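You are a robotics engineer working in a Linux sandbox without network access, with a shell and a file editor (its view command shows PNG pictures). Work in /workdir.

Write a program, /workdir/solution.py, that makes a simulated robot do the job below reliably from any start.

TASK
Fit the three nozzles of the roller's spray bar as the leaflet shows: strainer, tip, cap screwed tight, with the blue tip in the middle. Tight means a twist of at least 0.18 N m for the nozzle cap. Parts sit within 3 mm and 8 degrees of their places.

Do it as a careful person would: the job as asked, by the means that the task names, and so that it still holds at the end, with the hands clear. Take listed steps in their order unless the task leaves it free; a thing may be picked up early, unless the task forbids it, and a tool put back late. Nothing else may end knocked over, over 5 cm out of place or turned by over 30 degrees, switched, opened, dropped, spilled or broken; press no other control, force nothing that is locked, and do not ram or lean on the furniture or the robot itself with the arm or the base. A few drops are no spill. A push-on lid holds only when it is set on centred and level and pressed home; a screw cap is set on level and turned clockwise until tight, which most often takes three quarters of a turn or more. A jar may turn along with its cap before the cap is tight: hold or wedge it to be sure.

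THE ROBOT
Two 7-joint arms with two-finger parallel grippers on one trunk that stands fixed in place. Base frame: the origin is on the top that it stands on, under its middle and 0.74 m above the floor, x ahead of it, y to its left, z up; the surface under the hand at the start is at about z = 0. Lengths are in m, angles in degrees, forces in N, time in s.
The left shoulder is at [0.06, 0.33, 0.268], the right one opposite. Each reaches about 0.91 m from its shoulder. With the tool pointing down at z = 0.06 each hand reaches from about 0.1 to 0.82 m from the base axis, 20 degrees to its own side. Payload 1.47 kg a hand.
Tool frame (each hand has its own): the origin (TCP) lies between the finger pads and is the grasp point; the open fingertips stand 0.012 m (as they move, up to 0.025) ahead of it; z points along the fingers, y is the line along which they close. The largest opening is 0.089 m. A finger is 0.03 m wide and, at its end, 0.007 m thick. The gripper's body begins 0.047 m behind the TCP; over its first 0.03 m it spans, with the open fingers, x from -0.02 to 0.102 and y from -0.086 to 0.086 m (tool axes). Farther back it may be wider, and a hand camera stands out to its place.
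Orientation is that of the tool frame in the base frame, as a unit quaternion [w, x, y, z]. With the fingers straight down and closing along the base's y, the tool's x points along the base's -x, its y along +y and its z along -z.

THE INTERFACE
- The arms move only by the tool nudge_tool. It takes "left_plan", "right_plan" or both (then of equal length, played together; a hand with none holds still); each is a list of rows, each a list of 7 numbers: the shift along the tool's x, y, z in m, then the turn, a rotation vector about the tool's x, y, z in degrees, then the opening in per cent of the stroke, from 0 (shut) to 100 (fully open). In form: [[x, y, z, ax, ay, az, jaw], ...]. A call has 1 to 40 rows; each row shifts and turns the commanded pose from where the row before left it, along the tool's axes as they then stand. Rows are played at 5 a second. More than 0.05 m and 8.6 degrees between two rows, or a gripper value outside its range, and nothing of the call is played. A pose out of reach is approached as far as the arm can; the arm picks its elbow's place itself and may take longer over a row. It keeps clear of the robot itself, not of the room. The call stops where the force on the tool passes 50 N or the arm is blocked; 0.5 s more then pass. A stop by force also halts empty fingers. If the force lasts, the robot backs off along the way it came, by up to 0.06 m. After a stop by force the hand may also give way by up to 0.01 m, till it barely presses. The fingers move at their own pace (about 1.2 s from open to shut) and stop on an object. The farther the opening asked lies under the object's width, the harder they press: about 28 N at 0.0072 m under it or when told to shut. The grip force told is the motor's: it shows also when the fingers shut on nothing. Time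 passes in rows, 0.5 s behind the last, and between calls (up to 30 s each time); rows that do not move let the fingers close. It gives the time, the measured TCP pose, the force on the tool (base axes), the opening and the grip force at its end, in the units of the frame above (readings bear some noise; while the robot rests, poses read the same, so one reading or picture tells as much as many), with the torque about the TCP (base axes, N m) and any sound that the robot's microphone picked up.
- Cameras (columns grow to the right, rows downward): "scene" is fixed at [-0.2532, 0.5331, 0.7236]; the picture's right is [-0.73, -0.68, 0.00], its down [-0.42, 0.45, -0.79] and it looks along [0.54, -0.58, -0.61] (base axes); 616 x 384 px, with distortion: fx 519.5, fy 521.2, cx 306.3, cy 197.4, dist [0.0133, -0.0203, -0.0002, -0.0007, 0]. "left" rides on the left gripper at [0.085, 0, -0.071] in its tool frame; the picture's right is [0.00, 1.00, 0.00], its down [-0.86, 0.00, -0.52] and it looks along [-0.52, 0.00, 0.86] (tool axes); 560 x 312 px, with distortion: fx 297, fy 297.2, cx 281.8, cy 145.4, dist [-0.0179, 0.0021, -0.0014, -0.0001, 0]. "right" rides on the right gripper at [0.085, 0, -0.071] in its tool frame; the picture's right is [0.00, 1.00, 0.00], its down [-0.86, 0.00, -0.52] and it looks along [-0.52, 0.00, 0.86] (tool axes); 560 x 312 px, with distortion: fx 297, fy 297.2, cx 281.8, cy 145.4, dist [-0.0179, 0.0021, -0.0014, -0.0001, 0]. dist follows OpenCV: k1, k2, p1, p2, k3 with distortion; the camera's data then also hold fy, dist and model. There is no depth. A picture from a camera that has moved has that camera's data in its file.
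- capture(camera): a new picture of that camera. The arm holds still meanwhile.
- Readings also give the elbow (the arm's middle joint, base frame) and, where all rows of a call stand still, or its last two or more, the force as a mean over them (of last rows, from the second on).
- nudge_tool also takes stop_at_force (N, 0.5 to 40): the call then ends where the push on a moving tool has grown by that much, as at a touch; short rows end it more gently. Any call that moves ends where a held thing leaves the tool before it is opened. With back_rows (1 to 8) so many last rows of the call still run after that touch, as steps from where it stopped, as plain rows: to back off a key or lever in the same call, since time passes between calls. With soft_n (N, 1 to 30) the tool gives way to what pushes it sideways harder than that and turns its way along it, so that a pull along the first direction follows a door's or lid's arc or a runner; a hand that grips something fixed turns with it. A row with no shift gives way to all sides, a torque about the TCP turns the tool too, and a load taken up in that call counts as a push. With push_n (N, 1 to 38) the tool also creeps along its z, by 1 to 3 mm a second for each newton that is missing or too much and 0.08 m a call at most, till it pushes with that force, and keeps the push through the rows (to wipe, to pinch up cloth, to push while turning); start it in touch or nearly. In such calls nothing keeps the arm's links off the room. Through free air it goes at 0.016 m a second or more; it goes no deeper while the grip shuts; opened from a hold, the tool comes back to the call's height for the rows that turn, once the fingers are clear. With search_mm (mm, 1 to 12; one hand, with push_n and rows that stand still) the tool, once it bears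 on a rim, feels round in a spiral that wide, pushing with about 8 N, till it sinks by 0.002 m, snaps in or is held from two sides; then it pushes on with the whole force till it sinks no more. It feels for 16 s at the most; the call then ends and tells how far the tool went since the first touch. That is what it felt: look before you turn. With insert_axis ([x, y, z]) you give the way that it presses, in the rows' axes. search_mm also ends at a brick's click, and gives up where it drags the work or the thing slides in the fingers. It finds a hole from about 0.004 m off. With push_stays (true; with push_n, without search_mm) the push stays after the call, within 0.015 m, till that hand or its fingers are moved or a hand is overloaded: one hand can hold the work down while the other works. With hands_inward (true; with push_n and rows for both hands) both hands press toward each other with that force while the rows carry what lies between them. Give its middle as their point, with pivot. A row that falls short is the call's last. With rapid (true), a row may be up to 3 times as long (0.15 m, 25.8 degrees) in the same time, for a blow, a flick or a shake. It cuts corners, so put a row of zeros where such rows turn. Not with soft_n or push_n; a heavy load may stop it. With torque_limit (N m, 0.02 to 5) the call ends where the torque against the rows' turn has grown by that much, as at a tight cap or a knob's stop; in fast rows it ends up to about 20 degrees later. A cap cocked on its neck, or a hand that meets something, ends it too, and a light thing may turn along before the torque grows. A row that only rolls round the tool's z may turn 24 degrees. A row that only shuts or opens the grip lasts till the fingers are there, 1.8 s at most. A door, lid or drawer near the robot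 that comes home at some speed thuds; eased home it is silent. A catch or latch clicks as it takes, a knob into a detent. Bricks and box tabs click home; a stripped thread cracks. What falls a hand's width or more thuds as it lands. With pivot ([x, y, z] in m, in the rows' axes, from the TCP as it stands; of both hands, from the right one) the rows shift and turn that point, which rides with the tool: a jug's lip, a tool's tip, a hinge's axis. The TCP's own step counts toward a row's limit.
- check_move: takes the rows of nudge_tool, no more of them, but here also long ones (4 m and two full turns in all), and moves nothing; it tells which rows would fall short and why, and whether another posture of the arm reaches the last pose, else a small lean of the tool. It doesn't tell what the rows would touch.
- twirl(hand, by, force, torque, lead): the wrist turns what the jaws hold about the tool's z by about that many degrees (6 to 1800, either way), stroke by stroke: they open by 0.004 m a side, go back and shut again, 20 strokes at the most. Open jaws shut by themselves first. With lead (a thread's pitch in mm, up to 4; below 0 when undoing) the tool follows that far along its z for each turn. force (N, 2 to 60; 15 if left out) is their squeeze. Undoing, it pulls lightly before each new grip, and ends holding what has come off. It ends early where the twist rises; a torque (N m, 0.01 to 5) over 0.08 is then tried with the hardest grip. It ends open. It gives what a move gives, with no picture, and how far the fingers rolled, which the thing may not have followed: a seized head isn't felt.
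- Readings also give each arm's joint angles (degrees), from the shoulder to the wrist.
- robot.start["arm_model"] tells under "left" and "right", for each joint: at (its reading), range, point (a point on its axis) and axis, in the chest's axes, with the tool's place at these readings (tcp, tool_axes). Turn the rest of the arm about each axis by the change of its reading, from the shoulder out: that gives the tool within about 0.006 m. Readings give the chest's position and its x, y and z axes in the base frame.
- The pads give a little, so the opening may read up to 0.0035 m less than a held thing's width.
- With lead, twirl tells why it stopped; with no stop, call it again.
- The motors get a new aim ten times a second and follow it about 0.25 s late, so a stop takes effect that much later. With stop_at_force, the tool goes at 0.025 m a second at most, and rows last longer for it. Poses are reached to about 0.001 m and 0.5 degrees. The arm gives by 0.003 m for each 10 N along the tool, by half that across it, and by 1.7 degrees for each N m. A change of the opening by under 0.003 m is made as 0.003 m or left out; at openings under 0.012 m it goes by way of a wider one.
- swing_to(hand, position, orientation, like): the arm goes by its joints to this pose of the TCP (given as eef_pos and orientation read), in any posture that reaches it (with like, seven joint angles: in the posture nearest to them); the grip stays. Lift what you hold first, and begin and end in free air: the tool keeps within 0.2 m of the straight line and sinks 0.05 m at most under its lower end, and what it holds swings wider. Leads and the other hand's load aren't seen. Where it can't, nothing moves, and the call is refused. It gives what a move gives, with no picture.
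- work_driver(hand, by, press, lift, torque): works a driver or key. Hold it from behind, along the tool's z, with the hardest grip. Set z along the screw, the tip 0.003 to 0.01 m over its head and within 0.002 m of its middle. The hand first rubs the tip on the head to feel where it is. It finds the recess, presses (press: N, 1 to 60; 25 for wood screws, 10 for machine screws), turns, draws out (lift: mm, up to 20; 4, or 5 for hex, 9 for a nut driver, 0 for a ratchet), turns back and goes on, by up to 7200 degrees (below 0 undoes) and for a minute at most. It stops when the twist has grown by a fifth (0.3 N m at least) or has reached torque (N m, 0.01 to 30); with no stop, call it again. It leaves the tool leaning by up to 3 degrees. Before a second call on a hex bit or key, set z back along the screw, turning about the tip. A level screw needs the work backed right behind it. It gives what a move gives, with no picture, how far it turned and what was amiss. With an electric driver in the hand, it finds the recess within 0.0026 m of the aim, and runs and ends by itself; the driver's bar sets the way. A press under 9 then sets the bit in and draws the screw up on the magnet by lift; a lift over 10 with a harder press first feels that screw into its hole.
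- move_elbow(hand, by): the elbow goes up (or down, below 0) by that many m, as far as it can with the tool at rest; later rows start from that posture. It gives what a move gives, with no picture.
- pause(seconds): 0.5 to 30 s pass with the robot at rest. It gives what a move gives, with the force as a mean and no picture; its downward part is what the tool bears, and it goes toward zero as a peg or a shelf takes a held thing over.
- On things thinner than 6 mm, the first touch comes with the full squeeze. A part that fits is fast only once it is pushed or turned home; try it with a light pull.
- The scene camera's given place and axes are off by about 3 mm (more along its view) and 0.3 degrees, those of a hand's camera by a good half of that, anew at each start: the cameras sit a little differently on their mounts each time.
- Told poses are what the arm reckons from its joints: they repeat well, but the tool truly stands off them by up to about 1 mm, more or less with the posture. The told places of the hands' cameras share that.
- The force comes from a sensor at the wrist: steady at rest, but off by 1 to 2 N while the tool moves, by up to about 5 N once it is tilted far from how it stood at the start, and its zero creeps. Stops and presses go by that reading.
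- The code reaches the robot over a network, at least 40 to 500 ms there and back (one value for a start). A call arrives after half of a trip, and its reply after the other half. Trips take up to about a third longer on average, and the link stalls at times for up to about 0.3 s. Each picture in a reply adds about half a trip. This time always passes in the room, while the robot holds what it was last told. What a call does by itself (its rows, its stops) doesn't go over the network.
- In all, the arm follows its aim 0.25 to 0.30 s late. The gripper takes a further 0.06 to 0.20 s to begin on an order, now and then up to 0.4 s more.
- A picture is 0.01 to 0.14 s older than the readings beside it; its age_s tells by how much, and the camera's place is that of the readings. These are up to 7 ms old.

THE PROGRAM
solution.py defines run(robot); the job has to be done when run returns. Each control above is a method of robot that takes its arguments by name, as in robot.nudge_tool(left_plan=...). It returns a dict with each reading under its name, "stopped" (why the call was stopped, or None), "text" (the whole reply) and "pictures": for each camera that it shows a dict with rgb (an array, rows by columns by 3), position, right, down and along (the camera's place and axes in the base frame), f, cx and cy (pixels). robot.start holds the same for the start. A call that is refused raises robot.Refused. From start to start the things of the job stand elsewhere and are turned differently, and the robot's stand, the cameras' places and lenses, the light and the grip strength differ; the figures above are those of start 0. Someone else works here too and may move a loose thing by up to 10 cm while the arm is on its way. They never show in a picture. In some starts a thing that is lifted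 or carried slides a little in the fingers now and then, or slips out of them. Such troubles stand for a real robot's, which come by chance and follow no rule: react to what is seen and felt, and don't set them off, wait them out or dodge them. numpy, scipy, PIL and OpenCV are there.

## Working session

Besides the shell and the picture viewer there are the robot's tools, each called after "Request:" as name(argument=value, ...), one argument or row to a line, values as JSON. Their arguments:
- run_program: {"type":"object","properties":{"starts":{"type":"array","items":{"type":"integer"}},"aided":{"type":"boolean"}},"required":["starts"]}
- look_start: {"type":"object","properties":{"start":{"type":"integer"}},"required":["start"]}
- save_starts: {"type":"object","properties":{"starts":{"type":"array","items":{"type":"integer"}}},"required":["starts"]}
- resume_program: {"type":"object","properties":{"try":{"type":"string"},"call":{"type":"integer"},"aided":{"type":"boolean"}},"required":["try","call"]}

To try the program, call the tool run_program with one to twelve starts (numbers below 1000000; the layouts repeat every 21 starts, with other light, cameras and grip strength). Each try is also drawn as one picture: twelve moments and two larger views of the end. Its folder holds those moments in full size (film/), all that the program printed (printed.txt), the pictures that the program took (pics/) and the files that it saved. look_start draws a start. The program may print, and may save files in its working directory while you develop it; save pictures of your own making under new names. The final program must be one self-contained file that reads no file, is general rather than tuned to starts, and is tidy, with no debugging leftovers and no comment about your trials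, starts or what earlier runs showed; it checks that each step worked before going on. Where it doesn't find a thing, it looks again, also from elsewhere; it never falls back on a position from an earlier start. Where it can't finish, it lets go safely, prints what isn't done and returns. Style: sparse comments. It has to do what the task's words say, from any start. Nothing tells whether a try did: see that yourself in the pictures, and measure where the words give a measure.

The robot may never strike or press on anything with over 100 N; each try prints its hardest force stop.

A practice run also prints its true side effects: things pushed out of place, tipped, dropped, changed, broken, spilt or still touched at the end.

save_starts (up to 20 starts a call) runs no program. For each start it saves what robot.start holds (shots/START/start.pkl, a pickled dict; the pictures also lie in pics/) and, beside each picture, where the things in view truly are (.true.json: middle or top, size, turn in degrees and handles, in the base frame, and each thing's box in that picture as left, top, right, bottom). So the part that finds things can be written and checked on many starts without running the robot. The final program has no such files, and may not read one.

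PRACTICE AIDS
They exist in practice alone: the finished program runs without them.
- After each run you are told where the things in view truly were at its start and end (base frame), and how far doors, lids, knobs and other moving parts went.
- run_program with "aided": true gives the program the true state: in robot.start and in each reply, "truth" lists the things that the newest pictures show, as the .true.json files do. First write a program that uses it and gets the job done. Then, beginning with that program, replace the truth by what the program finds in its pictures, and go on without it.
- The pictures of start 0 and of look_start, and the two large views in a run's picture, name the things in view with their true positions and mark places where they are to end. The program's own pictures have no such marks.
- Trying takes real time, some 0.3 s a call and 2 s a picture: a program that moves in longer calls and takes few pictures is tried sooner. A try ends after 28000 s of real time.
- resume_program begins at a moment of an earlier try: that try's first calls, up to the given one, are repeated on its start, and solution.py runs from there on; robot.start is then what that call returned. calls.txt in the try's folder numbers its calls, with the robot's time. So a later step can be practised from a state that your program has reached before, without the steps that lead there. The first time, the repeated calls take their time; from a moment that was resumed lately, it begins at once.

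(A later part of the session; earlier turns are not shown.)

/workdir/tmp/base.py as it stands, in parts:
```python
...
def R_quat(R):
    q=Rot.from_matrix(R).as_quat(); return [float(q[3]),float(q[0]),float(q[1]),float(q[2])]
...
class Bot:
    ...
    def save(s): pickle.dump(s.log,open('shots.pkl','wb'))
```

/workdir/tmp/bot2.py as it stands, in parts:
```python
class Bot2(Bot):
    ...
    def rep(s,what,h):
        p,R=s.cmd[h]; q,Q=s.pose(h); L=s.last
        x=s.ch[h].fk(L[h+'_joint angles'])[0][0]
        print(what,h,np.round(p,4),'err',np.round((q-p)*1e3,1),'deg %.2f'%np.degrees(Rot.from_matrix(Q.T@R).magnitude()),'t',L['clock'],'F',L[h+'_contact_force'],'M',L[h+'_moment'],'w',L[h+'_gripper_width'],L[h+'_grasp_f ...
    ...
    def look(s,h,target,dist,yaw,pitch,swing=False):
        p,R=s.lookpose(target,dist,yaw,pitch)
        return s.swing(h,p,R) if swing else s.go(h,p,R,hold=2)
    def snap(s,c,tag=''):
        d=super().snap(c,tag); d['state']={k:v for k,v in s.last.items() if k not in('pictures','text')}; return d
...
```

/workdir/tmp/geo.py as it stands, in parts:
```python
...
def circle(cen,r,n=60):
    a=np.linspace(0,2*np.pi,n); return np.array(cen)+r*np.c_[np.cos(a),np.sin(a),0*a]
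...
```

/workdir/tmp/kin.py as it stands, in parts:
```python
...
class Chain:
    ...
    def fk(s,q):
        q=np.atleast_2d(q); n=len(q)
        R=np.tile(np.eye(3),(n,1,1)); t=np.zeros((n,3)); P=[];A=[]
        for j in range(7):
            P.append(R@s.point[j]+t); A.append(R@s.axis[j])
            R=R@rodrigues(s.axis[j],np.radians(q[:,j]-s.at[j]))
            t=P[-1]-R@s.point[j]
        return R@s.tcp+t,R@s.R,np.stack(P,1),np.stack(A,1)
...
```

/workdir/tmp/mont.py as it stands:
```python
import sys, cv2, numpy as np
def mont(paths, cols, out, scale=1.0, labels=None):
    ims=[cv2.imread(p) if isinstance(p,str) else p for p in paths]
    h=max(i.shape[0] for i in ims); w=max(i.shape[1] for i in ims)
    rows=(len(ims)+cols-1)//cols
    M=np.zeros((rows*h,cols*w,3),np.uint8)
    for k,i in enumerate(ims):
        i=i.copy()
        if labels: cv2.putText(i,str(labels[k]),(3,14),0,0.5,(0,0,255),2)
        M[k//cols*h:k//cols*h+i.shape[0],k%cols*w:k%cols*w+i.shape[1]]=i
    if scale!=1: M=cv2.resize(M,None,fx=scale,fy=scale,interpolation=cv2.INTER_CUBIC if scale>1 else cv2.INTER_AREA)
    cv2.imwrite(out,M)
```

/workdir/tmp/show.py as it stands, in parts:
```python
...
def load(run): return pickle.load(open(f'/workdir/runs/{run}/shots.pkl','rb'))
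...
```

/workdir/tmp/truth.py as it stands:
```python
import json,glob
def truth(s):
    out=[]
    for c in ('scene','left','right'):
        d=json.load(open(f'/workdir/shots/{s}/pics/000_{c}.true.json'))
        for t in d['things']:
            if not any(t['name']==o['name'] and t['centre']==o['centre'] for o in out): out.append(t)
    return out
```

View /workdir/tmp/v.png

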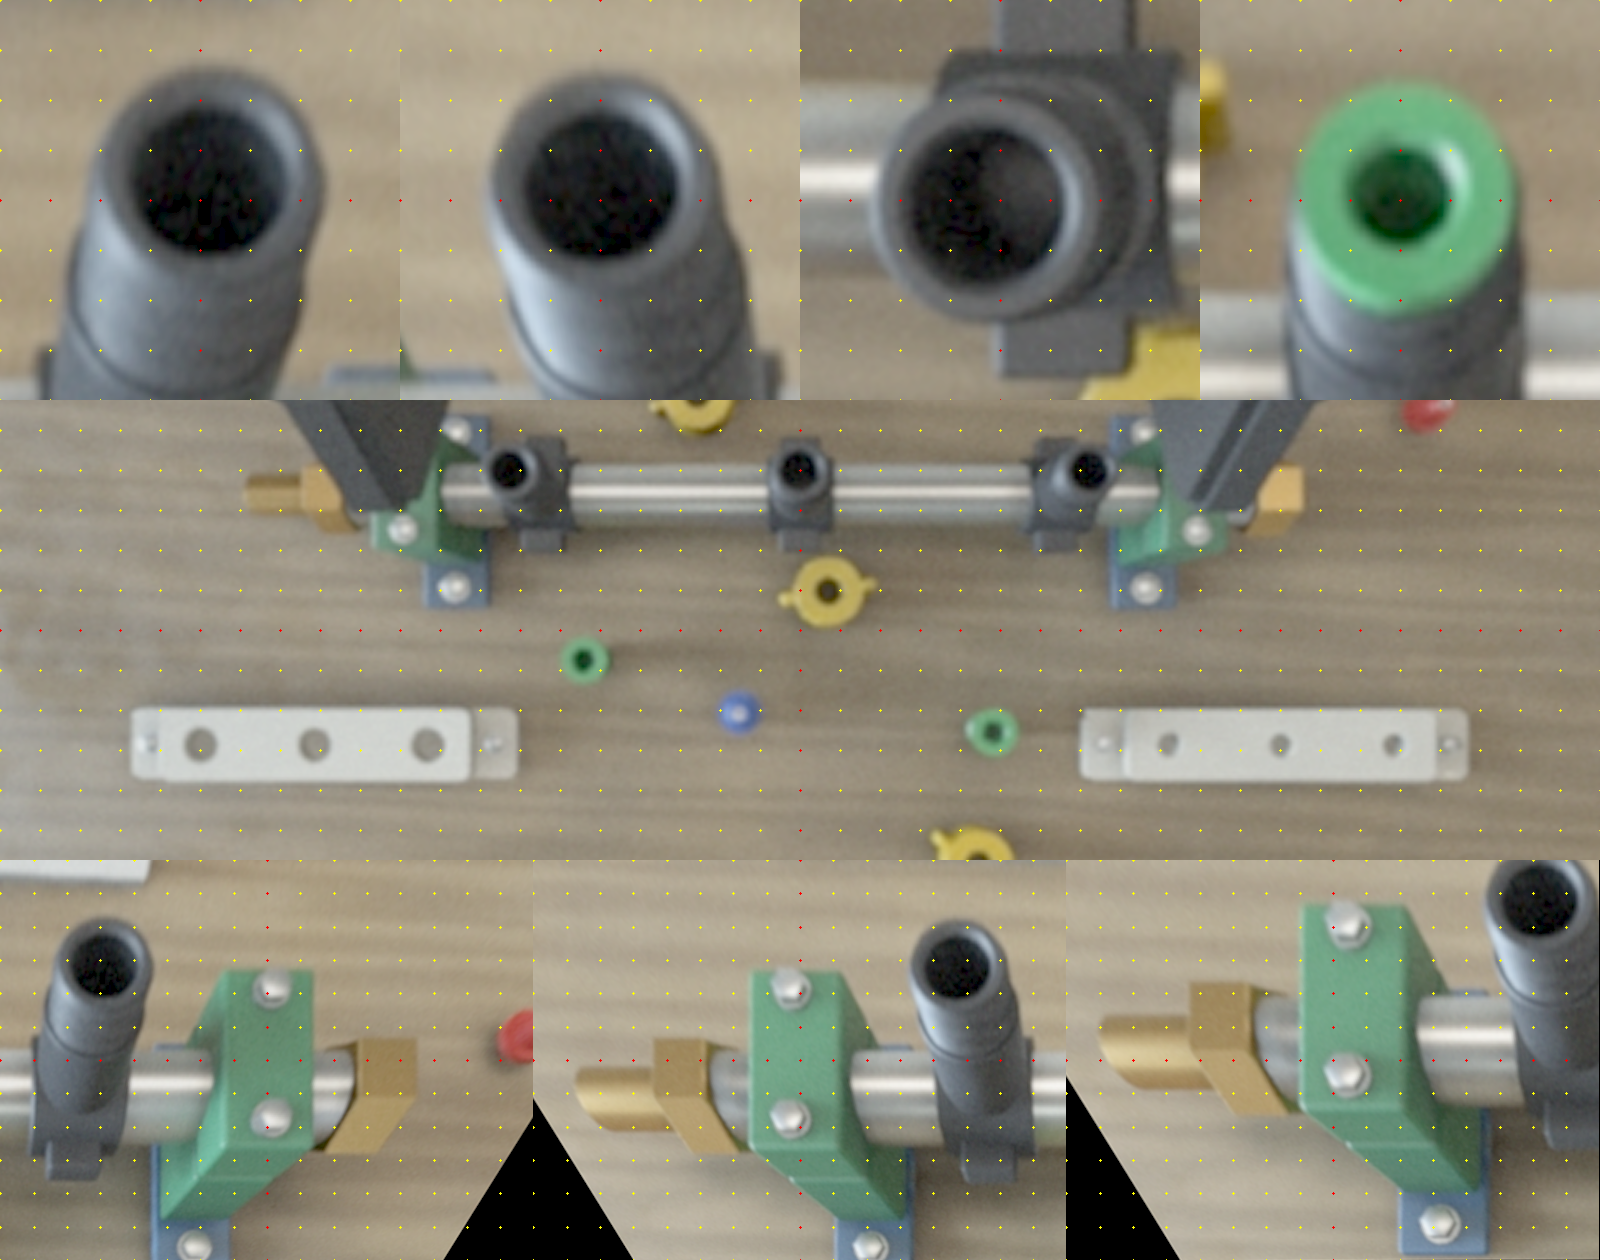

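```bash
mkdir -p /workdir/src; cd /workdir/src; cat > a_geometry.py <<'E'
"""Fits strainers, tips and caps to the three nozzles of the spray bar."""
import heapq
from dataclasses import dataclass, field
from functools import lru_cache
from itertools import product

import cv2
import numpy as np
from numpy.linalg import inv, norm
from scipy.ndimage import map_coordinates
from scipy.optimize import least_squares, minimize
from scipy.spatial.transform import Rotation


class Trouble(Exception):
    """A step did not work."""


# ---------------------------------------------------------------- geometry

def pose(position=(0, 0, 0), turn=np.eye(3)):
    frame = np.eye(4)
    frame[:3, :3], frame[:3, 3] = turn, position
    return frame


def shift(x=0.0, y=0.0, z=0.0):
    return pose((x, y, z))


def spin(axis, degrees):
    i, j = {"x": (1, 2), "y": (2, 0), "z": (0, 1)}[axis]
    frame = np.eye(4)
    frame[i, i] = frame[j, j] = np.cos(np.radians(degrees))
    frame[j, i] = np.sin(np.radians(degrees))
    frame[i, j] = -frame[j, i]
    return frame


def flat(x, y, yaw):
    return shift(x, y) @ spin("z", yaw)


def apply(frames, points):
    return np.asarray(points) @ frames[..., :3, :3].swapaxes(-1, -2) + frames[..., None, :3, 3]


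def heading(vector):
    return np.degrees(np.arctan2(vector[1], vector[0]))


def wrap(degrees, period=360):
    return (degrees + period / 2) % period - period / 2


def gap(a, b):
    """Distance and angle between two poses."""
    cosine = (np.sum(a[:3, :3] * b[:3, :3]) - 1) / 2
    return norm(a[:3, 3] - b[:3, 3]), np.degrees(np.arccos(np.clip(cosine, -1, 1)))


DOWN = spin("y", 180)
CORNERS = np.array(list(product((-1, 1), repeat=3)))


@dataclass
class Block:
    """A box, its upright edges grown by a radius."""
    frame: np.ndarray
    half: tuple
    radius: float = 0.0

    def moved(self, frame):
        return Block(frame @ self.frame, self.half, self.radius)

    def corners(self, margin=0.0):
        return apply(self.frame, CORNERS * (np.add(self.half, (self.radius, self.radius, 0)) + margin))

    def skin(self, pitch):
        axes = [np.linspace(-h, h, int(np.ceil(2 * h / pitch)) + 1) for h in self.half]
        points = np.array(list(product(*axes)))
        return apply(self.frame, points[np.isclose(abs(points), self.half).any(1)])

    def distance(self, points):
        x, y, z = np.moveaxis(abs((points - self.frame[:3, 3]) @ self.frame[:3, :3]) - self.half, -1, 0)
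        side = np.hypot(x.clip(0), y.clip(0)) + np.maximum(x, y).clip(None, 0) - self.radius
        return np.hypot(side.clip(0), z.clip(0)) + np.maximum(side, z).clip(None, 0)


def box(x, y, z, radius=0.0):
    spans = np.array([x, y, z], float)
    return Block(pose(spans.mean(1)), tuple(np.ptp(spans, axis=1) / 2), radius)


def around(middle, half):
    return middle - half, middle + half
E
cat > b_models.py <<'E'


# ---------------------------------------------------------------- the things

# Bar frame: origin on the bench under the middle nozzle, x toward the leaflet, y along the bar.
NOZZLES = (-0.115, 0.0, 0.115)
RIM = 0.092
CLAMPS = (-0.171, 0.171)
RACK_X, RACK_Y, RACK_PITCH, RACK_FLOOR = -0.1165, 0.236, 0.055, 0.004
BAR = [box(around(0, 0.015), (-0.226, 0.252), (0.025, 0.056))]
BAR += [box(around(0, 0.028), around(y, 0.011), (0.030, 0.050)) for y in NOZZLES]
BAR += [box(around(0, 0.018), around(y, 0.015), (0.022, 0.060)) for y in NOZZLES]
BAR += [box((0, 0), (y, y), (0.05, RIM), 0.013) for y in NOZZLES]
BAR += [box(around(0, 0.026), around(y, 0.013), (0, 0.066)) for y in CLAMPS]
BAR += [box(around(0, 0.048), around(y, 0.016), (0, 0.008)) for y in CLAMPS]
RACKS = [box(around(RACK_X, 0.018), around(-RACK_Y, 0.097), (0, 0.010)),
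         box(around(RACK_X, 0.018), around(RACK_Y, 0.097), (0, 0.016))]

# Leaflet frame: origin at the middle of its lower edge, from which it leans back along x.
LEAN = 36
LEAFLET = box((0, 0.002), around(0, 0.21), (0, 0.328)).moved(spin("y", LEAN))

# Marks to find the furniture by: colour, height, weight and places.
BAR_MARKS = [
    ("green", 0.055, 2.0, list(product((-0.018, -0.006, 0.006, 0.018), CLAMPS))),
    ("green", 0.055, -2.0, list(product((-0.055, 0.055), CLAMPS)) + list(product((0,), (-0.225, -0.115, 0.115, 0.225)))),
    ("dark", 0.085, 1.0, list(product((0,), NOZZLES))),
    ("dark", 0.045, 1.0, list(product((-0.018, 0.018), NOZZLES))),
    ("dark", 0.045, -2.0, list(product((-0.018, 0, 0.018), (-0.0575, 0.0575)))),
    ("pale", 0.010, 1.0, list(product(around(RACK_X, 0.011), (-0.31, -0.263, -0.209, -0.16, 0.16, 0.209, 0.263, 0.31)))),
    ("pale", 0.010, -1.0, list(product(around(RACK_X, 0.028), (-0.31, -0.263, -0.209, -0.16, 0.16, 0.209, 0.263, 0.31)))),
]
LEAFLET_MARKS = [
    ("pale", 0.0, 2.0, list(product((0.008,), np.linspace(-0.2, 0.2, 11)))),
    ("pale", 0.0, -2.0, list(product((-0.008,), np.linspace(-0.2, 0.2, 11)))),
] + [("pale", z, weight, list(product((z * np.tan(np.radians(LEAN)),), (-y, y))))
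     for z in (0.01, 0.05, 0.1) for weight, y in ((0.5, 0.202), (-0.5, 0.218))]
E
cat > c_vision.py <<'E'


# ---------------------------------------------------------------- seeing

def ramp(values, low, high):
    return np.clip((values - low) / (high - low), 0, 1)


class View:
    """A picture, with its camera and its colours told apart."""

    def __init__(self, picture):
        self.rgb = np.asarray(picture["rgb"])
        axes = np.array([picture["right"], picture["down"], picture["along"]]).T
        self.camera = pose(picture["position"], Rotation.from_matrix(axes).as_matrix())
        self.focal = np.array([picture["f"], picture.get("fy", picture["f"])])
        self.centre = np.array([picture["cx"], picture["cy"]])
        self.lens = np.array(picture.get("dist", np.zeros(5)), float)
        r, g, b = cv2.split(cv2.GaussianBlur(self.rgb.astype(np.float32), (0, 0), 0.6))
        top = np.maximum(np.maximum(r, g), b) + 10
        self.light = np.log((r + g + b) / 3 + 6)
        relative = self.light - cv2.GaussianBlur(self.light, (0, 0), 20)
        tint = (top - 10 - np.minimum(np.minimum(r, g), b)) / top
        self.maps = {
            "green": ramp((g - np.maximum(r, b)) / top, 0.05, 0.25),
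            "red": ramp((r - g - abs(g - b)) / top, 0.15, 0.45),
            "blue": ramp((b - np.maximum(r, g)) / top, 0.15, 0.40),
            "yellow": ramp((g - b - 0.5 * abs(r - g)) / top, 0.25, 0.45),
            "dark": ramp(-relative, 0.1, 0.6) * ramp(r - b, 25, 5),
            "pale": ramp(tint, 0.28, 0.14) * ramp(relative, -0.15, 0.15),
        }

    def project(self, points):
        local = (points - self.camera[:3, 3]) @ self.camera[:3, :3]
        x, y = np.moveaxis(local[..., :2] / local[..., 2:].clip(1e-3), -1, 0).clip(-3, 3)
        k1, k2, p1, p2, k3 = self.lens
        r2 = (x * x + y * y).clip(None, 1.6)
        scale = 1 + r2 * (k1 + r2 * (k2 + r2 * k3))
        bent = (x * scale + 2 * p1 * x * y + p2 * (r2 + 2 * x * x), y * scale + 2 * p2 * x * y + p1 * (r2 + 2 * y * y))
        return np.stack(bent, -1) * self.focal + self.centre

    def sample(self, image, points, mode="constant"):
        pixels = self.project(points)
        return map_coordinates(image, [pixels[..., 1], pixels[..., 0]], order=1, mode=mode)

    def on_level(self, pixel, height):
        matrix = np.array([[self.focal[0], 0, self.centre[0]], [0, self.focal[1], self.centre[1]], [0, 0, 1]])
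        ideal = cv2.undistortPoints(np.array([[pixel]], float), matrix, self.lens)[0, 0]
        ray = self.camera[:3, :3] @ [*ideal, 1]
        return self.camera[:3, 3] + ray * (height - self.camera[2, 3]) / min(ray[2], -1e-3)


def locate(views, marks, frame, x_span, y_span, yaw_span, pitch=0.005, reach=0.36):
    """The pose on the bench, within spans in a frame, at which the marks match the views best."""
    pad = int(reach / pitch)
    xs, ys = (np.arange(low - pad * pitch, high + pad * pitch, pitch) for low, high in (x_span, y_span))
    size = (len(xs) - 2 * pad, len(ys) - 2 * pad)
    plans = {}
    for colour, height in {mark[:2] for mark in marks}:
        grid = apply(frame, np.stack(np.broadcast_arrays(xs[:, None], ys, height), -1))
        plans[colour, height] = sum(view.sample(view.maps[colour], grid) for view in views)
    guesses = []
    for yaw in np.arange(*yaw_span, 1.5):
        total = np.zeros(size)
        for colour, height, weight, places in marks:
            for i, j in pad + np.rint(np.array(places) @ spin("z", yaw)[:2, :2].T / pitch).astype(int):
                total += weight / len(places) * plans[colour, height][i:i + size[0], j:j + size[1]]
        i, j = np.unravel_index(total.argmax(), size)
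        guesses.append((total[i, j], xs[pad + i], ys[pad + j], yaw))
    score, x, y, yaw = max(guesses)
    return frame @ flat(x, y, yaw), score
E
cd ../tmp; cat > lib.py <<'E'
import glob,pickle,json,sys
def code(): return ''.join(open(f).read() for f in sorted(glob.glob('/workdir/src/[a-y]_*.py')))
open('/workdir/tmp/sol.py','w').write(code())
from sol import *
from mont import mont
from truth import truth
def start(s): return pickle.load(open(f'/workdir/shots/{s}/start.pkl','rb'))
def line(im,pts,col=(0,255,255),closed=True): cv2.polylines(im,[np.round(np.array(pts)*16).astype(np.int32)],closed,col,1,cv2.LINE_AA,4)
def outline(im,v,b,col=(0,255,255),scale=1):
    line(im,(cv2.convexHull(v.project(b.corners()).astype(np.float32))[:,0]+0.5)*scale-0.5,col)
E
cat > t5.py <<'E'
from lib import *
import time
out={}
for s in range(40):
    d=start(s); V=[View(d['pictures'][c]) for c in('scene','left','right')]
    t=time.time()
    bar,sc=locate(V,BAR_MARKS,np.eye(4),(0.1,0.75),(-0.5,0.5),(-90,90))
    lf,s2=locate(V,LEAFLET_MARKS,bar,(0.02,0.26),(-0.2,0.2),(-35,35))
    T=[t for t in truth(s) if 'leaflet' in t['name']][0]
    true=flat(*T['centre'][:2],T['yaw']+90)@shift(-0.0965)
    e=inv(true)@lf; r=inv(bar)@true
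    out[s]=(bar,lf,true)
    print(s,'bar',bar[:2,3].round(3),round(heading(bar[:,0]),1),'%.2f'%sc,'| leaf in bar',r[:2,3].round(3),round(heading(r[:,0])),'err',(e[:2,3]*1e3).round(),round(heading(e[:,0]),1),'%.2f'%s2,'%.1fs'%(time.time()-t))
pickle.dump(out,open('bars.pkl','wb'))
E
python t5.py
```

```text
0 bar [0.335 0.005] 0.0 5.87 | leaf in bar [0.12  0.056] -3 err [ 5. -1.] 1.0 7.39 0.2s
1 bar [ 0.375 -0.12 ] 45.0 8.99 | leaf in bar [ 0.142 -0.029] -20 err [ 3. -0.] -1.5 6.99 0.2s
2 bar [ 0.33 -0.06] 0.0 6.69 | leaf in bar [ 0.1   -0.073] 10 err [ 4. -8.] 0.0 6.18 0.2s
3 bar [ 0.335 -0.105] 0.0 6.50 | leaf in bar [0.071 0.125] -13 err [ 5. -4.] -1.0 7.49 0.2s
4 bar [ 0.33  -0.055] 0.0 6.30 | leaf in bar [0.149 0.081] 14 err [ 0. -1.] -1.0 7.90 0.2s
5 bar [ 0.33  -0.105] 0.0 5.62 | leaf in bar [0.113 0.013] -7 err [1. 2.] 0.5 8.06 0.2s
6 bar [ 0.445 -0.2  ] 46.5 8.21 | leaf in bar [ 0.138 -0.051] 14 err [-1.  7.] 0.0 7.08 0.2s
7 bar [ 0.33  -0.045] 0.0 4.31 | leaf in bar [0.037 0.065] -8 err [12.  6.] 6.0 4.66 0.2s
8 bar [0.335 0.095] 0.0 3.87 | leaf in bar [0.114 0.032] -7 err [-4. -2.] -1.0 6.17 0.2s
9 bar [ 0.33  -0.195] 0.0 6.18 | leaf in bar [ 0.087 -0.047] -11 err [ 3. -3.] -0.0 7.52 0.2s
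10 bar [ 0.33 -0.16] 1.5 6.58 | leaf in bar [ 0.092 -0.021] -15 err [-3.  0.] -1.0 7.97 0.2s
11 bar [0.445 0.18 ] -43.5 7.25 | leaf in bar [0.151 0.06 ] 0 err [4. 5.] -1.5 4.22 0.2s
12 bar [ 0.32 -0.11] 0.0 4.24 | leaf in bar [ 0.121 -0.058] 18 err [-2. -2.] -3.5 5.64 0.2s
13 bar [0.435 0.19 ] -46.5 9.09 | leaf in bar [0.086 0.104] -14 err [3. 7.] 0.5 5.86 0.2s
14 bar [ 0.29  -0.145] 0.0 3.98 | leaf in bar [ 0.077 -0.084] -8 err [ 8. -0.] -1.5 4.29 0.2s
15 bar [ 0.335 -0.045] -1.5 8.43 | leaf in bar [ 0.135 -0.008] -16 err [-1.  3.] 0.0 7.29 0.2s
16 bar [ 0.325 -0.01 ] 0.0 7.11 | leaf in bar [0.107 0.117] -10 err [ 4. -6.] -1.0 6.31 0.2s
17 bar [ 0.285 -0.155] 0.0 4.15 | leaf in bar [0.133 0.034] -7 err [7. 2.] 0.5 7.45 0.2s
18 bar [ 0.335 -0.055] 0.0 3.81 | leaf in bar [ 0.051 -0.001] -2 err [10. -4.] 4.5 4.15 0.2s
19 bar [ 0.38  -0.195] 45.0 8.77 | leaf in bar [ 0.062 -0.023] 3 err [ 3. -7.] -0.5 6.16 0.2s
20 bar [0.365 0.115] -46.5 7.55 | leaf in bar [0.142 0.052] 3 err [3. 3.] -0.0 7.49 0.2s
21 bar [ 0.325 -0.01 ] 0.0 5.77 | leaf in bar [0.13 0.07] -3 err [ 0. -0.] 1.0 8.87 0.2s
22 bar [ 0.38 -0.12] 45.0 7.36 | leaf in bar [ 0.138 -0.025] -20 err [1. 1.] -1.5 6.29 0.2s
23 bar [ 0.33 -0.05] 1.5 8.22 | leaf in bar [ 0.098 -0.085] 8 err [3. 5.] 0.0 6.45 0.2s
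24 bar [ 0.33  -0.105] -1.5 6.12 | leaf in bar [0.073 0.127] -12 err [ 3. -1.] 0.5 6.76 0.2s
25 bar [ 0.34 -0.06] 1.5 6.80 | leaf in bar [0.142 0.082] 12 err [ 8. -4.] 0.5 6.67 0.2s
26 bar [ 0.335 -0.1  ] -1.5 5.64 | leaf in bar [0.108 0.011] -6 err [ 3. -5.] 0.5 7.61 0.2s
27 bar [ 0.445 -0.2  ] 45.0 8.33 | leaf in bar [ 0.139 -0.048] 16 err [2. 2.] 0.0 6.11 0.2s
28 bar [ 0.335 -0.05 ] 0.0 6.40 | leaf in bar [0.032 0.07 ] -8 err [17.  2.] 6.0 4.58 0.2s
29 bar [0.33 0.09] -1.5 7.05 | leaf in bar [0.118 0.04 ] -6 err [-3. -0.] 0.5 9.10 0.2s
30 bar [ 0.315 -0.19 ] 1.5 2.76 | leaf in bar [ 0.101 -0.054] -12 err [-1. -1.] -1.5 4.61 0.2s
31 bar [ 0.325 -0.16 ] 0.0 6.84 | leaf in bar [ 0.098 -0.018] -13 err [-1. -7.] -1.0 5.40 0.2s
32 bar [0.445 0.18 ] -43.5 7.85 | leaf in bar [0.151 0.06 ] 0 err [ 5. -5.] -0.0 6.65 0.2s
33 bar [ 0.33  -0.115] 0.0 5.22 | leaf in bar [ 0.111 -0.053] 18 err [4. 2.] -0.5 5.73 0.2s
34 bar [0.44 0.18] -43.5 7.14 | leaf in bar [0.08  0.103] -17 err [ 1. -3.] 0.5 4.90 0.2s
35 bar [ 0.28  -0.145] 1.5 3.45 | leaf in bar [ 0.085 -0.086] -10 err [-0.  1.] -1.5 8.10 0.2s
36 bar [ 0.335 -0.05 ] 0.0 5.14 | leaf in bar [ 0.135 -0.007] -17 err [5. 3.] -0.0 6.58 0.2s
37 bar [ 0.325 -0.005] 0.0 5.58 | leaf in bar [0.107 0.112] -10 err [-3.  8.] 0.5 7.94 0.2s
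38 bar [ 0.28  -0.145] 0.0 4.09 | leaf in bar [0.138 0.023] -7 err [-3.  2.] 0.5 7.66 0.2s
39 bar [ 0.335 -0.04 ] -1.5 3.88 | leaf in bar [ 0.051 -0.014] 0 err [4. 4.] -1.5 2.97 0.2s
```

```bash
cd /workdir/tmp; cat > t6.py <<'E'
from lib import *
B=pickle.load(open('bars.pkl','rb'))
ims=[];lab=[]
for s in (6,7,11,13,18,19,20,28,30,14,1,9):
    d=start(s); v=View(d['pictures']['scene']); im=v.rgb[...,::-1].copy(); bar,lf,true=B[s]
    for b in BAR+RACKS: outline(im,v,b.moved(bar))
    outline(im,v,LEAFLET.moved(lf),(0,0,255))
    for x,col in((0.3,(255,0,0)),(0.4,(0,255,0)),(0.5,(255,0,255))):
        line(im,v.project(apply(bar,[(x,y,0) for y in np.linspace(-0.6,0.6,20)])),col,False)
    ims.append(im); lab.append(s)
mont(ims,3,'v.png',1.0,lab)
E
python t6.py
```

```text
(no output)
```

View /workdir/tmp/v.png

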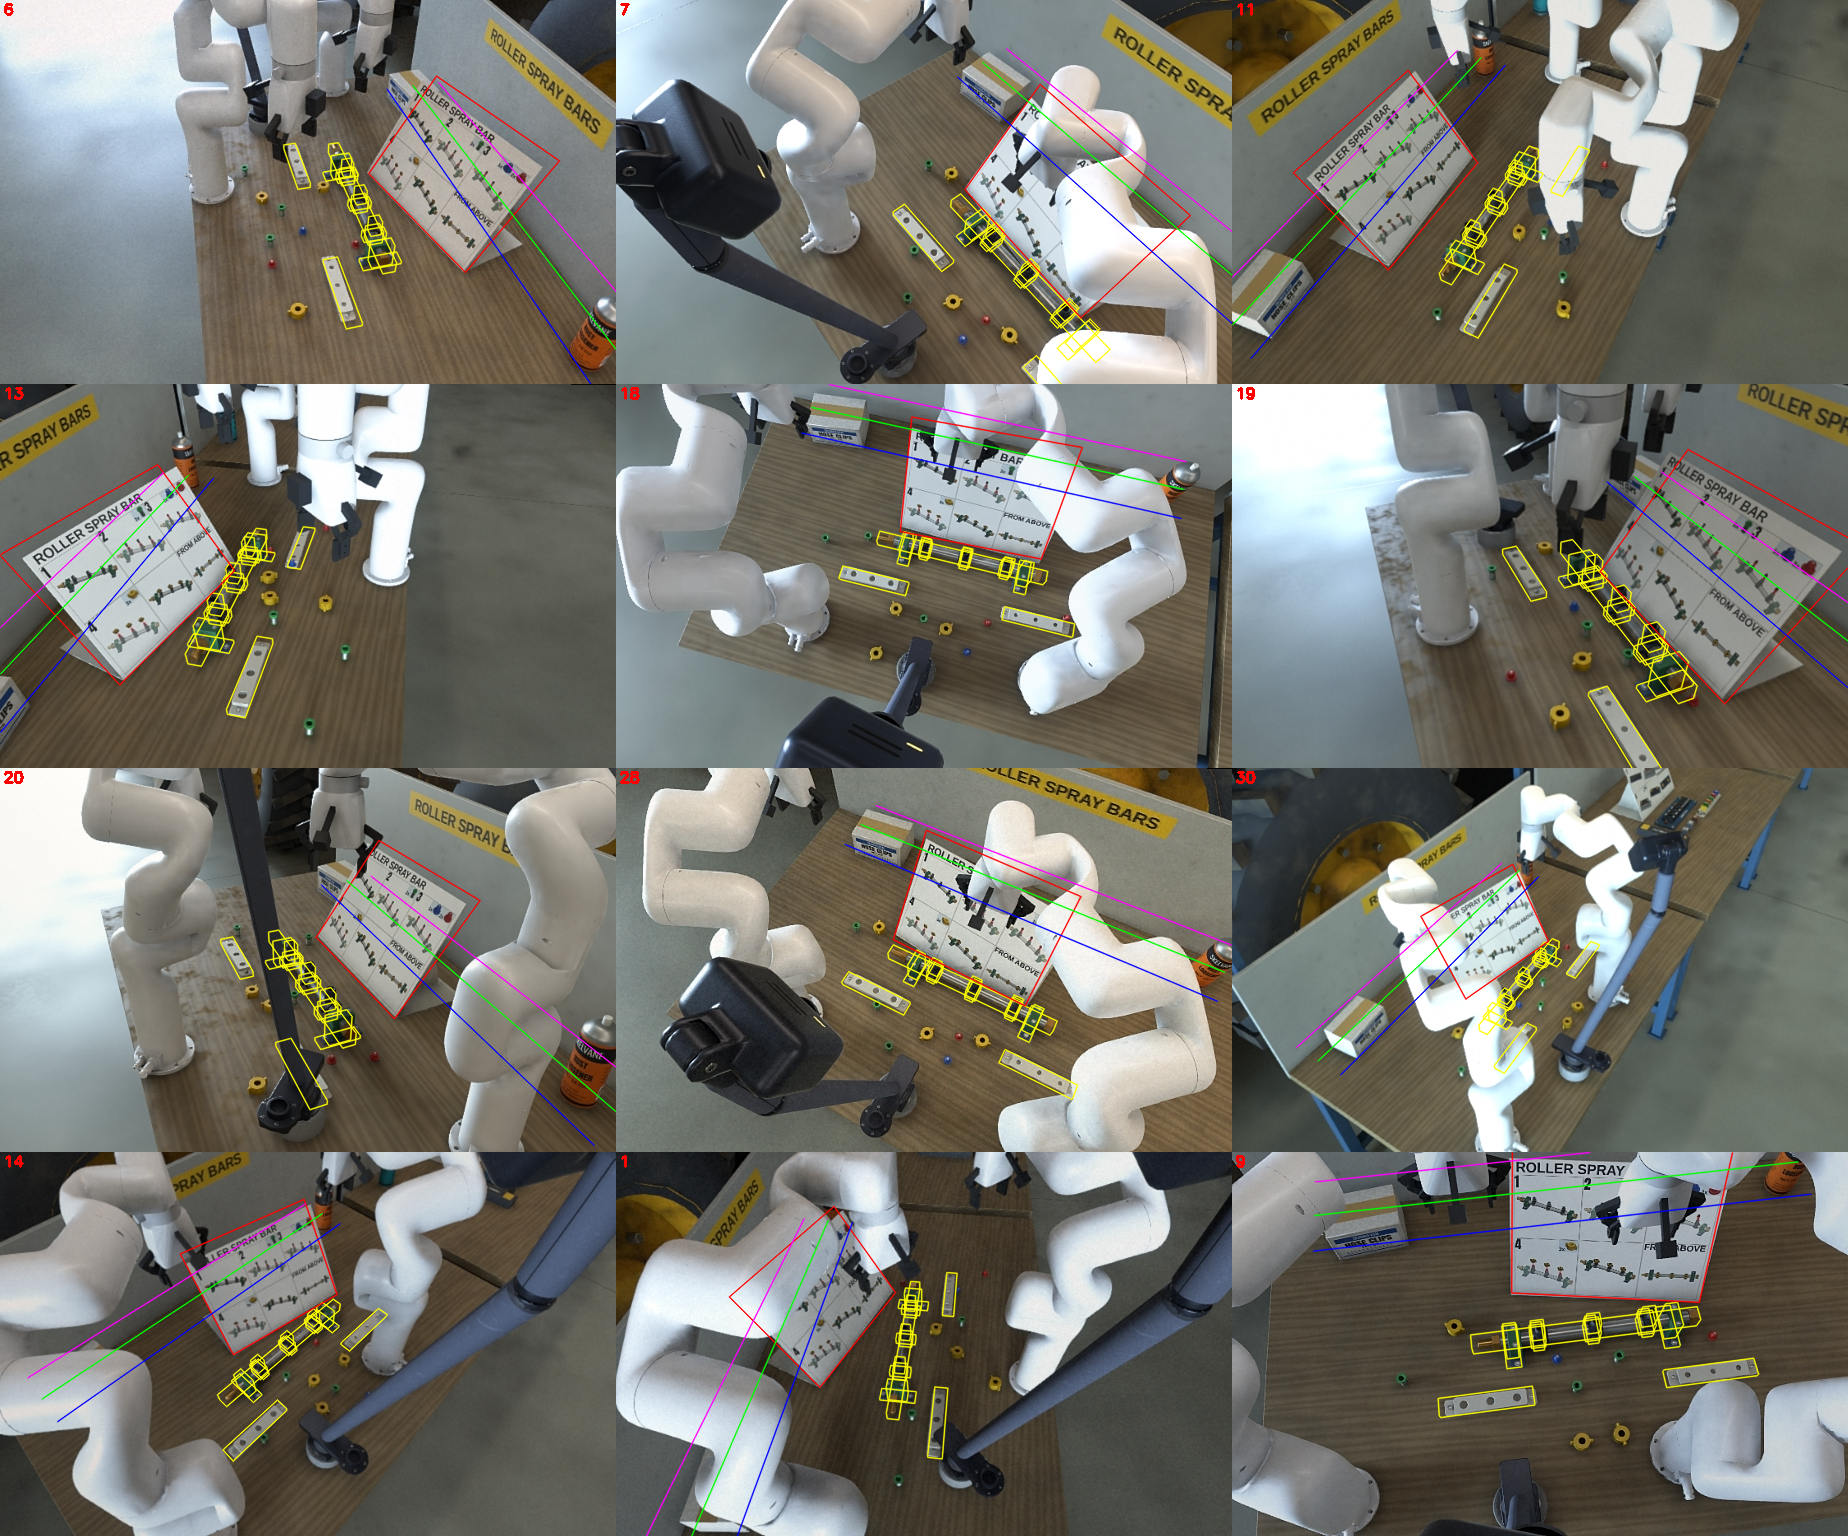

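```bash
cd /workdir/src; sed -i 's/^LEAN = 36/LEAN = 27/; s/(0, 0.328))/(0, 0.297))/' b_models.py
cat > d_kinematics.py <<'E'


# ---------------------------------------------------------------- the robot's body

# Balls that cover an arm while it stands straight up: link, place from its foot, radius.
BALLS = np.array([
    (0, 0, 0, 0.03, 0.055), (0, 0, 0, 0.08, 0.055), (0, 0, 0, 0.13, 0.055),
    (1, 0, 0, 0.18, 0.055), (1, 0, -0.02, 0.225, 0.057), (1, 0, -0.025, 0.268, 0.057),
    (2, 0, 0.055, 0.268, 0.057), (2, 0, 0.06, 0.33, 0.052), (2, 0, 0.045, 0.39, 0.052), (2, 0, 0, 0.42, 0.052),
    (3, 0, 0, 0.48, 0.05), (3, 0.025, 0, 0.525, 0.052), (3, 0.0525, 0.01, 0.561, 0.052),
    (4, 0.0525, -0.055, 0.561, 0.052), (4, 0.015, -0.055, 0.61, 0.05), (4, -0.025, -0.035, 0.665, 0.05),
    (4, -0.025, 0, 0.71, 0.048),
    (5, -0.025, 0, 0.77, 0.048), (5, -0.025, -0.035, 0.815, 0.05), (5, -0.025, -0.065, 0.86, 0.045),
    (5, -0.025, -0.06, 0.9035, 0.045),
    (6, -0.025, 0.005, 0.9035, 0.047), (6, -0.063, 0, 0.905, 0.047), (6, -0.101, 0, 0.885, 0.044),
    (6, -0.101, 0, 0.93, 0.044), (7, -0.101, 0, 0.98, 0.05)])
LINKS = BALLS[:, 0].astype(int)
POST = [box((0, 0), (0, 0), (0, 0.09), 0.05), box((-0.10, 0.072), (-0.028, 0.028), (0.07, 0.118)),
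        box((-0.06, -0.06), (0, 0), (0.1, 0.7), 0.03), box((-0.1, 0.1), (-0.09, 0.09), (0.7, 0.95))]
STROKE = 0.089
LENS = pose((0.085, 0, -0.071), spin("y", -31.2)[:3, :3])


def reach(opening):
    """How far the fingertips stand ahead of the TCP."""
    return np.sqrt(0.055 ** 2 - (opening / 2 - 0.009) ** 2) - 0.0295


def fingers(opening):
    tip, inner = reach(opening), opening / 2
    blocks = []
    for side in (-1, 1):
        for width, thick, z in ((0.0155, 0.007, (tip - 0.012, tip)), (0.0155, 0.014, (tip - 0.075, tip - 0.009))):
            blocks.append(box(around(0, width), sorted((side * inner, side * (inner + thick))), z))
    return blocks


@lru_cache(maxsize=None)
def hand_points(opening):
    blocks = [box((-0.024, 0.029), around(0, 0.053), (-0.09, -0.045)),
              box(around(0, 0.037), around(0, 0.051), (-0.155, -0.09)),
              box((-0.058, -0.037), around(0, 0.018), (-0.12, -0.08)),
              box(around(0, 0.013), around(0, 0.014), (-0.026, 0)).moved(LENS),
              box((-0.07, -0.01), around(0, 0.005), (-0.022, -0.012)).moved(LENS @ spin("y", 0))]
    knuckles = [(x, side * (opening / 2 + 0.014 + 0.037 * k), reach(opening) - 0.042 - 0.026 * k - dz)
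                for x in (-0.008, 0.008) for side in (-1, 1) for k in (0.25, 0.5, 0.75, 1) for dz in (0, 0.015)]
    return np.vstack([b.skin(0.009) for b in fingers(opening)] + [b.skin(0.016) for b in blocks] + [knuckles])


class Chain:
    """The kinematics of one arm."""

    def __init__(self, model, chest):
        self.at, self.limits = np.array(model["at"]), np.array(model["range"])
        self.points = apply(chest, model["point"])
        self.axes = np.array(model["axis"]) @ chest[:3, :3].T
        self.axes /= norm(self.axes, axis=1, keepdims=True)
        self.tcp = chest @ pose(model["tcp"], Rotation.from_matrix(np.array(model["tool_axes"]).T).as_matrix())
        self.foot = self.points[0] * (1, 1, 0)
        self.sense = np.sign(self.axes[0, 2])
        back = inv(self.links(np.zeros((1, 7)))[0])[LINKS]
        self.ball_places = apply(back, (BALLS[:, 1:4] + self.foot)[:, None])

    def links(self, postures):
        angles = np.radians(postures - self.at)
        steps = np.tile(np.eye(4), (len(angles), 7, 1, 1))
        turns = Rotation.from_rotvec((angles[..., None] * self.axes).reshape(-1, 3)).as_matrix()
        steps[..., :3, :3] = turns.reshape(-1, 7, 3, 3)
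        steps[..., :3, 3] = self.points - np.einsum("njab,jb->nja", steps[..., :3, :3], self.points)
        frames = [np.tile(np.eye(4), (len(angles), 1, 1))]
        for joint in range(7):
            frames.append(frames[-1] @ steps[:, joint])
        return np.stack(frames, 1)

    def tools(self, postures):
        return self.links(np.atleast_2d(postures))[:, 7] @ self.tcp

    def balls(self, postures):
        return apply(self.links(np.atleast_2d(postures))[:, LINKS], self.ball_places)[:, :, 0]

    def seeds(self, goals, swivel=0.0):
        wrists = apply(goals, [(0, 0, -0.25)])[:, 0] - self.foot
        postures = np.tile([0, 0, swivel, 120, 0, 60, 0.0], (len(goals), 1))
        postures[:, 0] = self.sense * heading(wrists.T) - 0.5 * swivel
        rest = inv(self.tools(postures)) @ goals
        postures[:, 6] = self.sense * heading((rest[:, 0, 0] + rest[:, 1, 1], rest[:, 1, 0] - rest[:, 0, 1]))
        return postures

    def solve(self, goals, postures, rounds=25):
        """Postures for the goals, the third joint kept, and which of them are within reach."""
        postures = np.array(np.broadcast_to(postures, (len(goals), 7)), float)
        free = [0, 1, 3, 4, 5, 6]
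        for _ in range(rounds):
            links = self.links(postures)
            tools = links[:, 7] @ self.tcp
            turn = Rotation.from_matrix(goals[:, :3, :3] @ tools[:, :3, :3].swapaxes(1, 2)).as_rotvec()
            miss = np.hstack([goals[:, :3, 3] - tools[:, :3, 3], 0.25 * turn])
            if abs(miss).max() < 1e-4:
                break
            points = apply(links[:, :7], self.points[:, None])[:, :, 0]
            axes = np.einsum("njab,jb->nja", links[:, :7, :3, :3], self.axes)
            slopes = np.concatenate([np.cross(axes, tools[:, None, :3, 3] - points), 0.25 * axes], 2)[:, free]
            step = np.linalg.solve(slopes @ slopes.swapaxes(1, 2) + 1e-4 * np.eye(6), slopes @ miss[..., None])[..., 0]
            postures[:, free] += np.degrees(step) / np.maximum(1, abs(step).max(1, keepdims=True) / 0.4)
        within = ((postures > self.limits[:, 0] + 6) & (postures < self.limits[:, 1] - 6)).all(1)
        return postures, within & (norm(miss, axis=1) < 1e-3)
E
cd ../tmp; cat > t7.py <<'E'
from lib import *
B=pickle.load(open('bars.pkl','rb'))
ims=[];lab=[]
for s in (6,11,13,18,19,20,28,30,14):
    d=start(s); v=View(d['pictures']['scene']); im=v.rgb[...,::-1].copy(); bar,lf,true=B[s]
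    im=(255*(im/255.)**1.3).astype(np.uint8)
    outline(im,v,LEAFLET.moved(true),(0,0,255))
    for b in POST: outline(im,v,b,(0,255,0))
    chest=pose(d['chest position'],np.array(d['chest axes']).T)
    for h in('left','right'):
        c=Chain(d['arm_model'][h],chest); q=np.array(d[h+'_joint angles'])
        P=c.balls(q)[0]; m=np.zeros(im.shape[:2],np.uint8)
        for p,r in zip(P,BALLS[:,4]):
            S=np.random.randn(400,3); S=p+r*S/norm(S,axis=1)[:,None]
            cv2.fillConvexPoly(m,cv2.convexHull(v.project(S).astype(np.int32)),255)
        cv2.drawContours(im,cv2.findContours(m,cv2.RETR_LIST,cv2.CHAIN_APPROX_NONE)[0],-1,(255,0,255),1)
        for u in v.project(apply(c.tools(q)[0],hand_points(0.089)))[::2]: cv2.circle(im,tuple(u.astype(int)),0,(0,255,255))
    ims.append(im); lab.append(s)
mont(ims,3,'v.png',1.0,lab)
E
python t7.py
```

```text
(no output)
```

View /workdir/tmp/v.png

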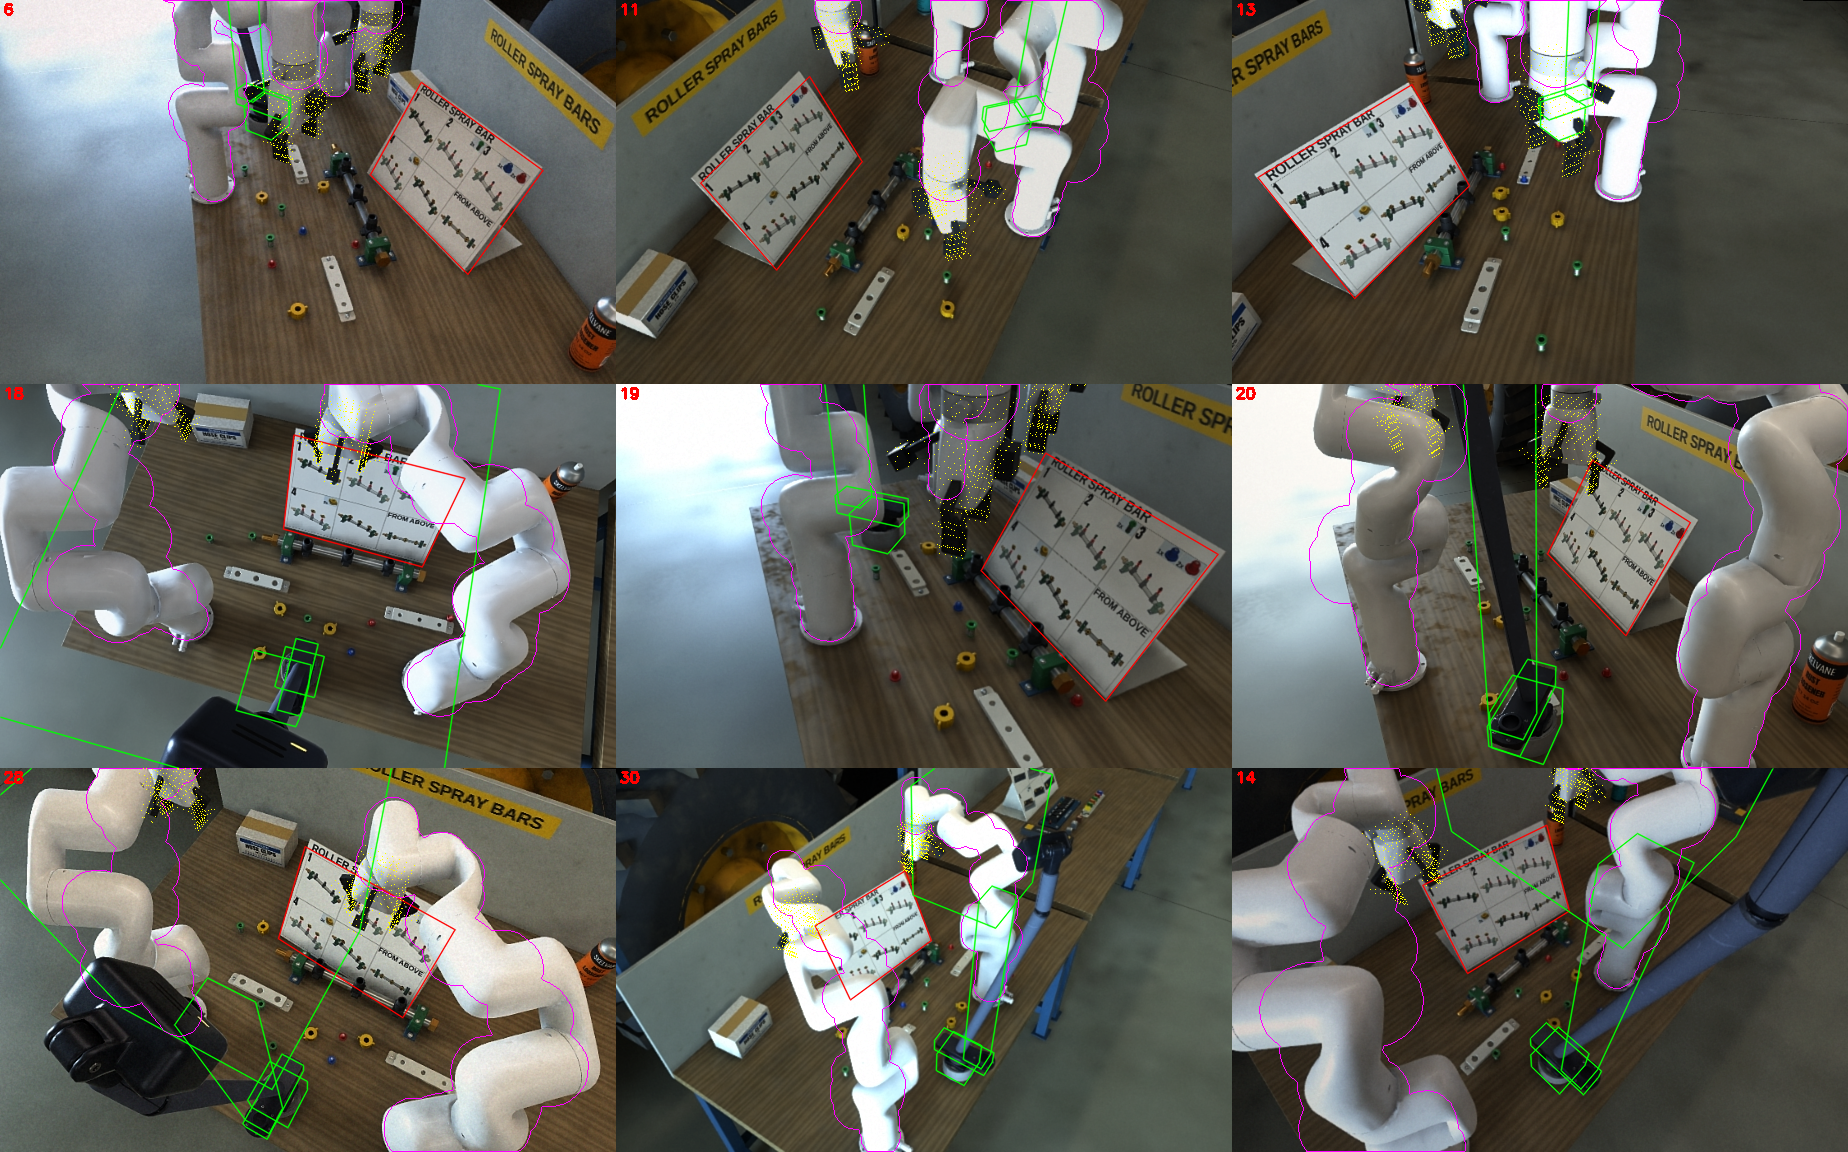

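```bash
cd /workdir; cat > tmp/e9.py <<'E'
def run(robot):
    b=Bot2(robot)
    def joints(h,q):
        p,R,_,_=b.ch[h].fk(np.array(q,float))
        try: b.last=robot.swing_to(hand=h,position=p[0].tolist(),orientation=R_quat(R[0]),like=q); b.cmd[h]=(p[0],R[0]); b.rep('j',h)
        except robot.Refused as e: print('refused',e)
    for me,you,s in(('right','left',1),('left','right',-1)):
        joints(you,[0,-10,0,30,0,20,0])
        for z in (0.35,0.75):
            b.look(me,[0.06,0.33*s,z],0.55,s*(-270+30),-59,True) or b.look(me,[0.06,0.33*s,z],0.55,s*120,-59,True)
            for q1 in (-30,-120,60):
                joints(you,[q1*-1,-10,0,30,0,20,0]); b.snap(me,f'{q1}')
    b.look('left',[-0.1,0,0.6],0.55,-90,-59,True); b.snap('left','post')
    b.look('left',[-0.05,0,0.25],0.5,-90,-59,True); b.snap('left','post')
    b.save()
E
cat tmp/base.py tmp/kin.py tmp/bot2.py tmp/e9.py > solution.py
```

```text
(no output)
```

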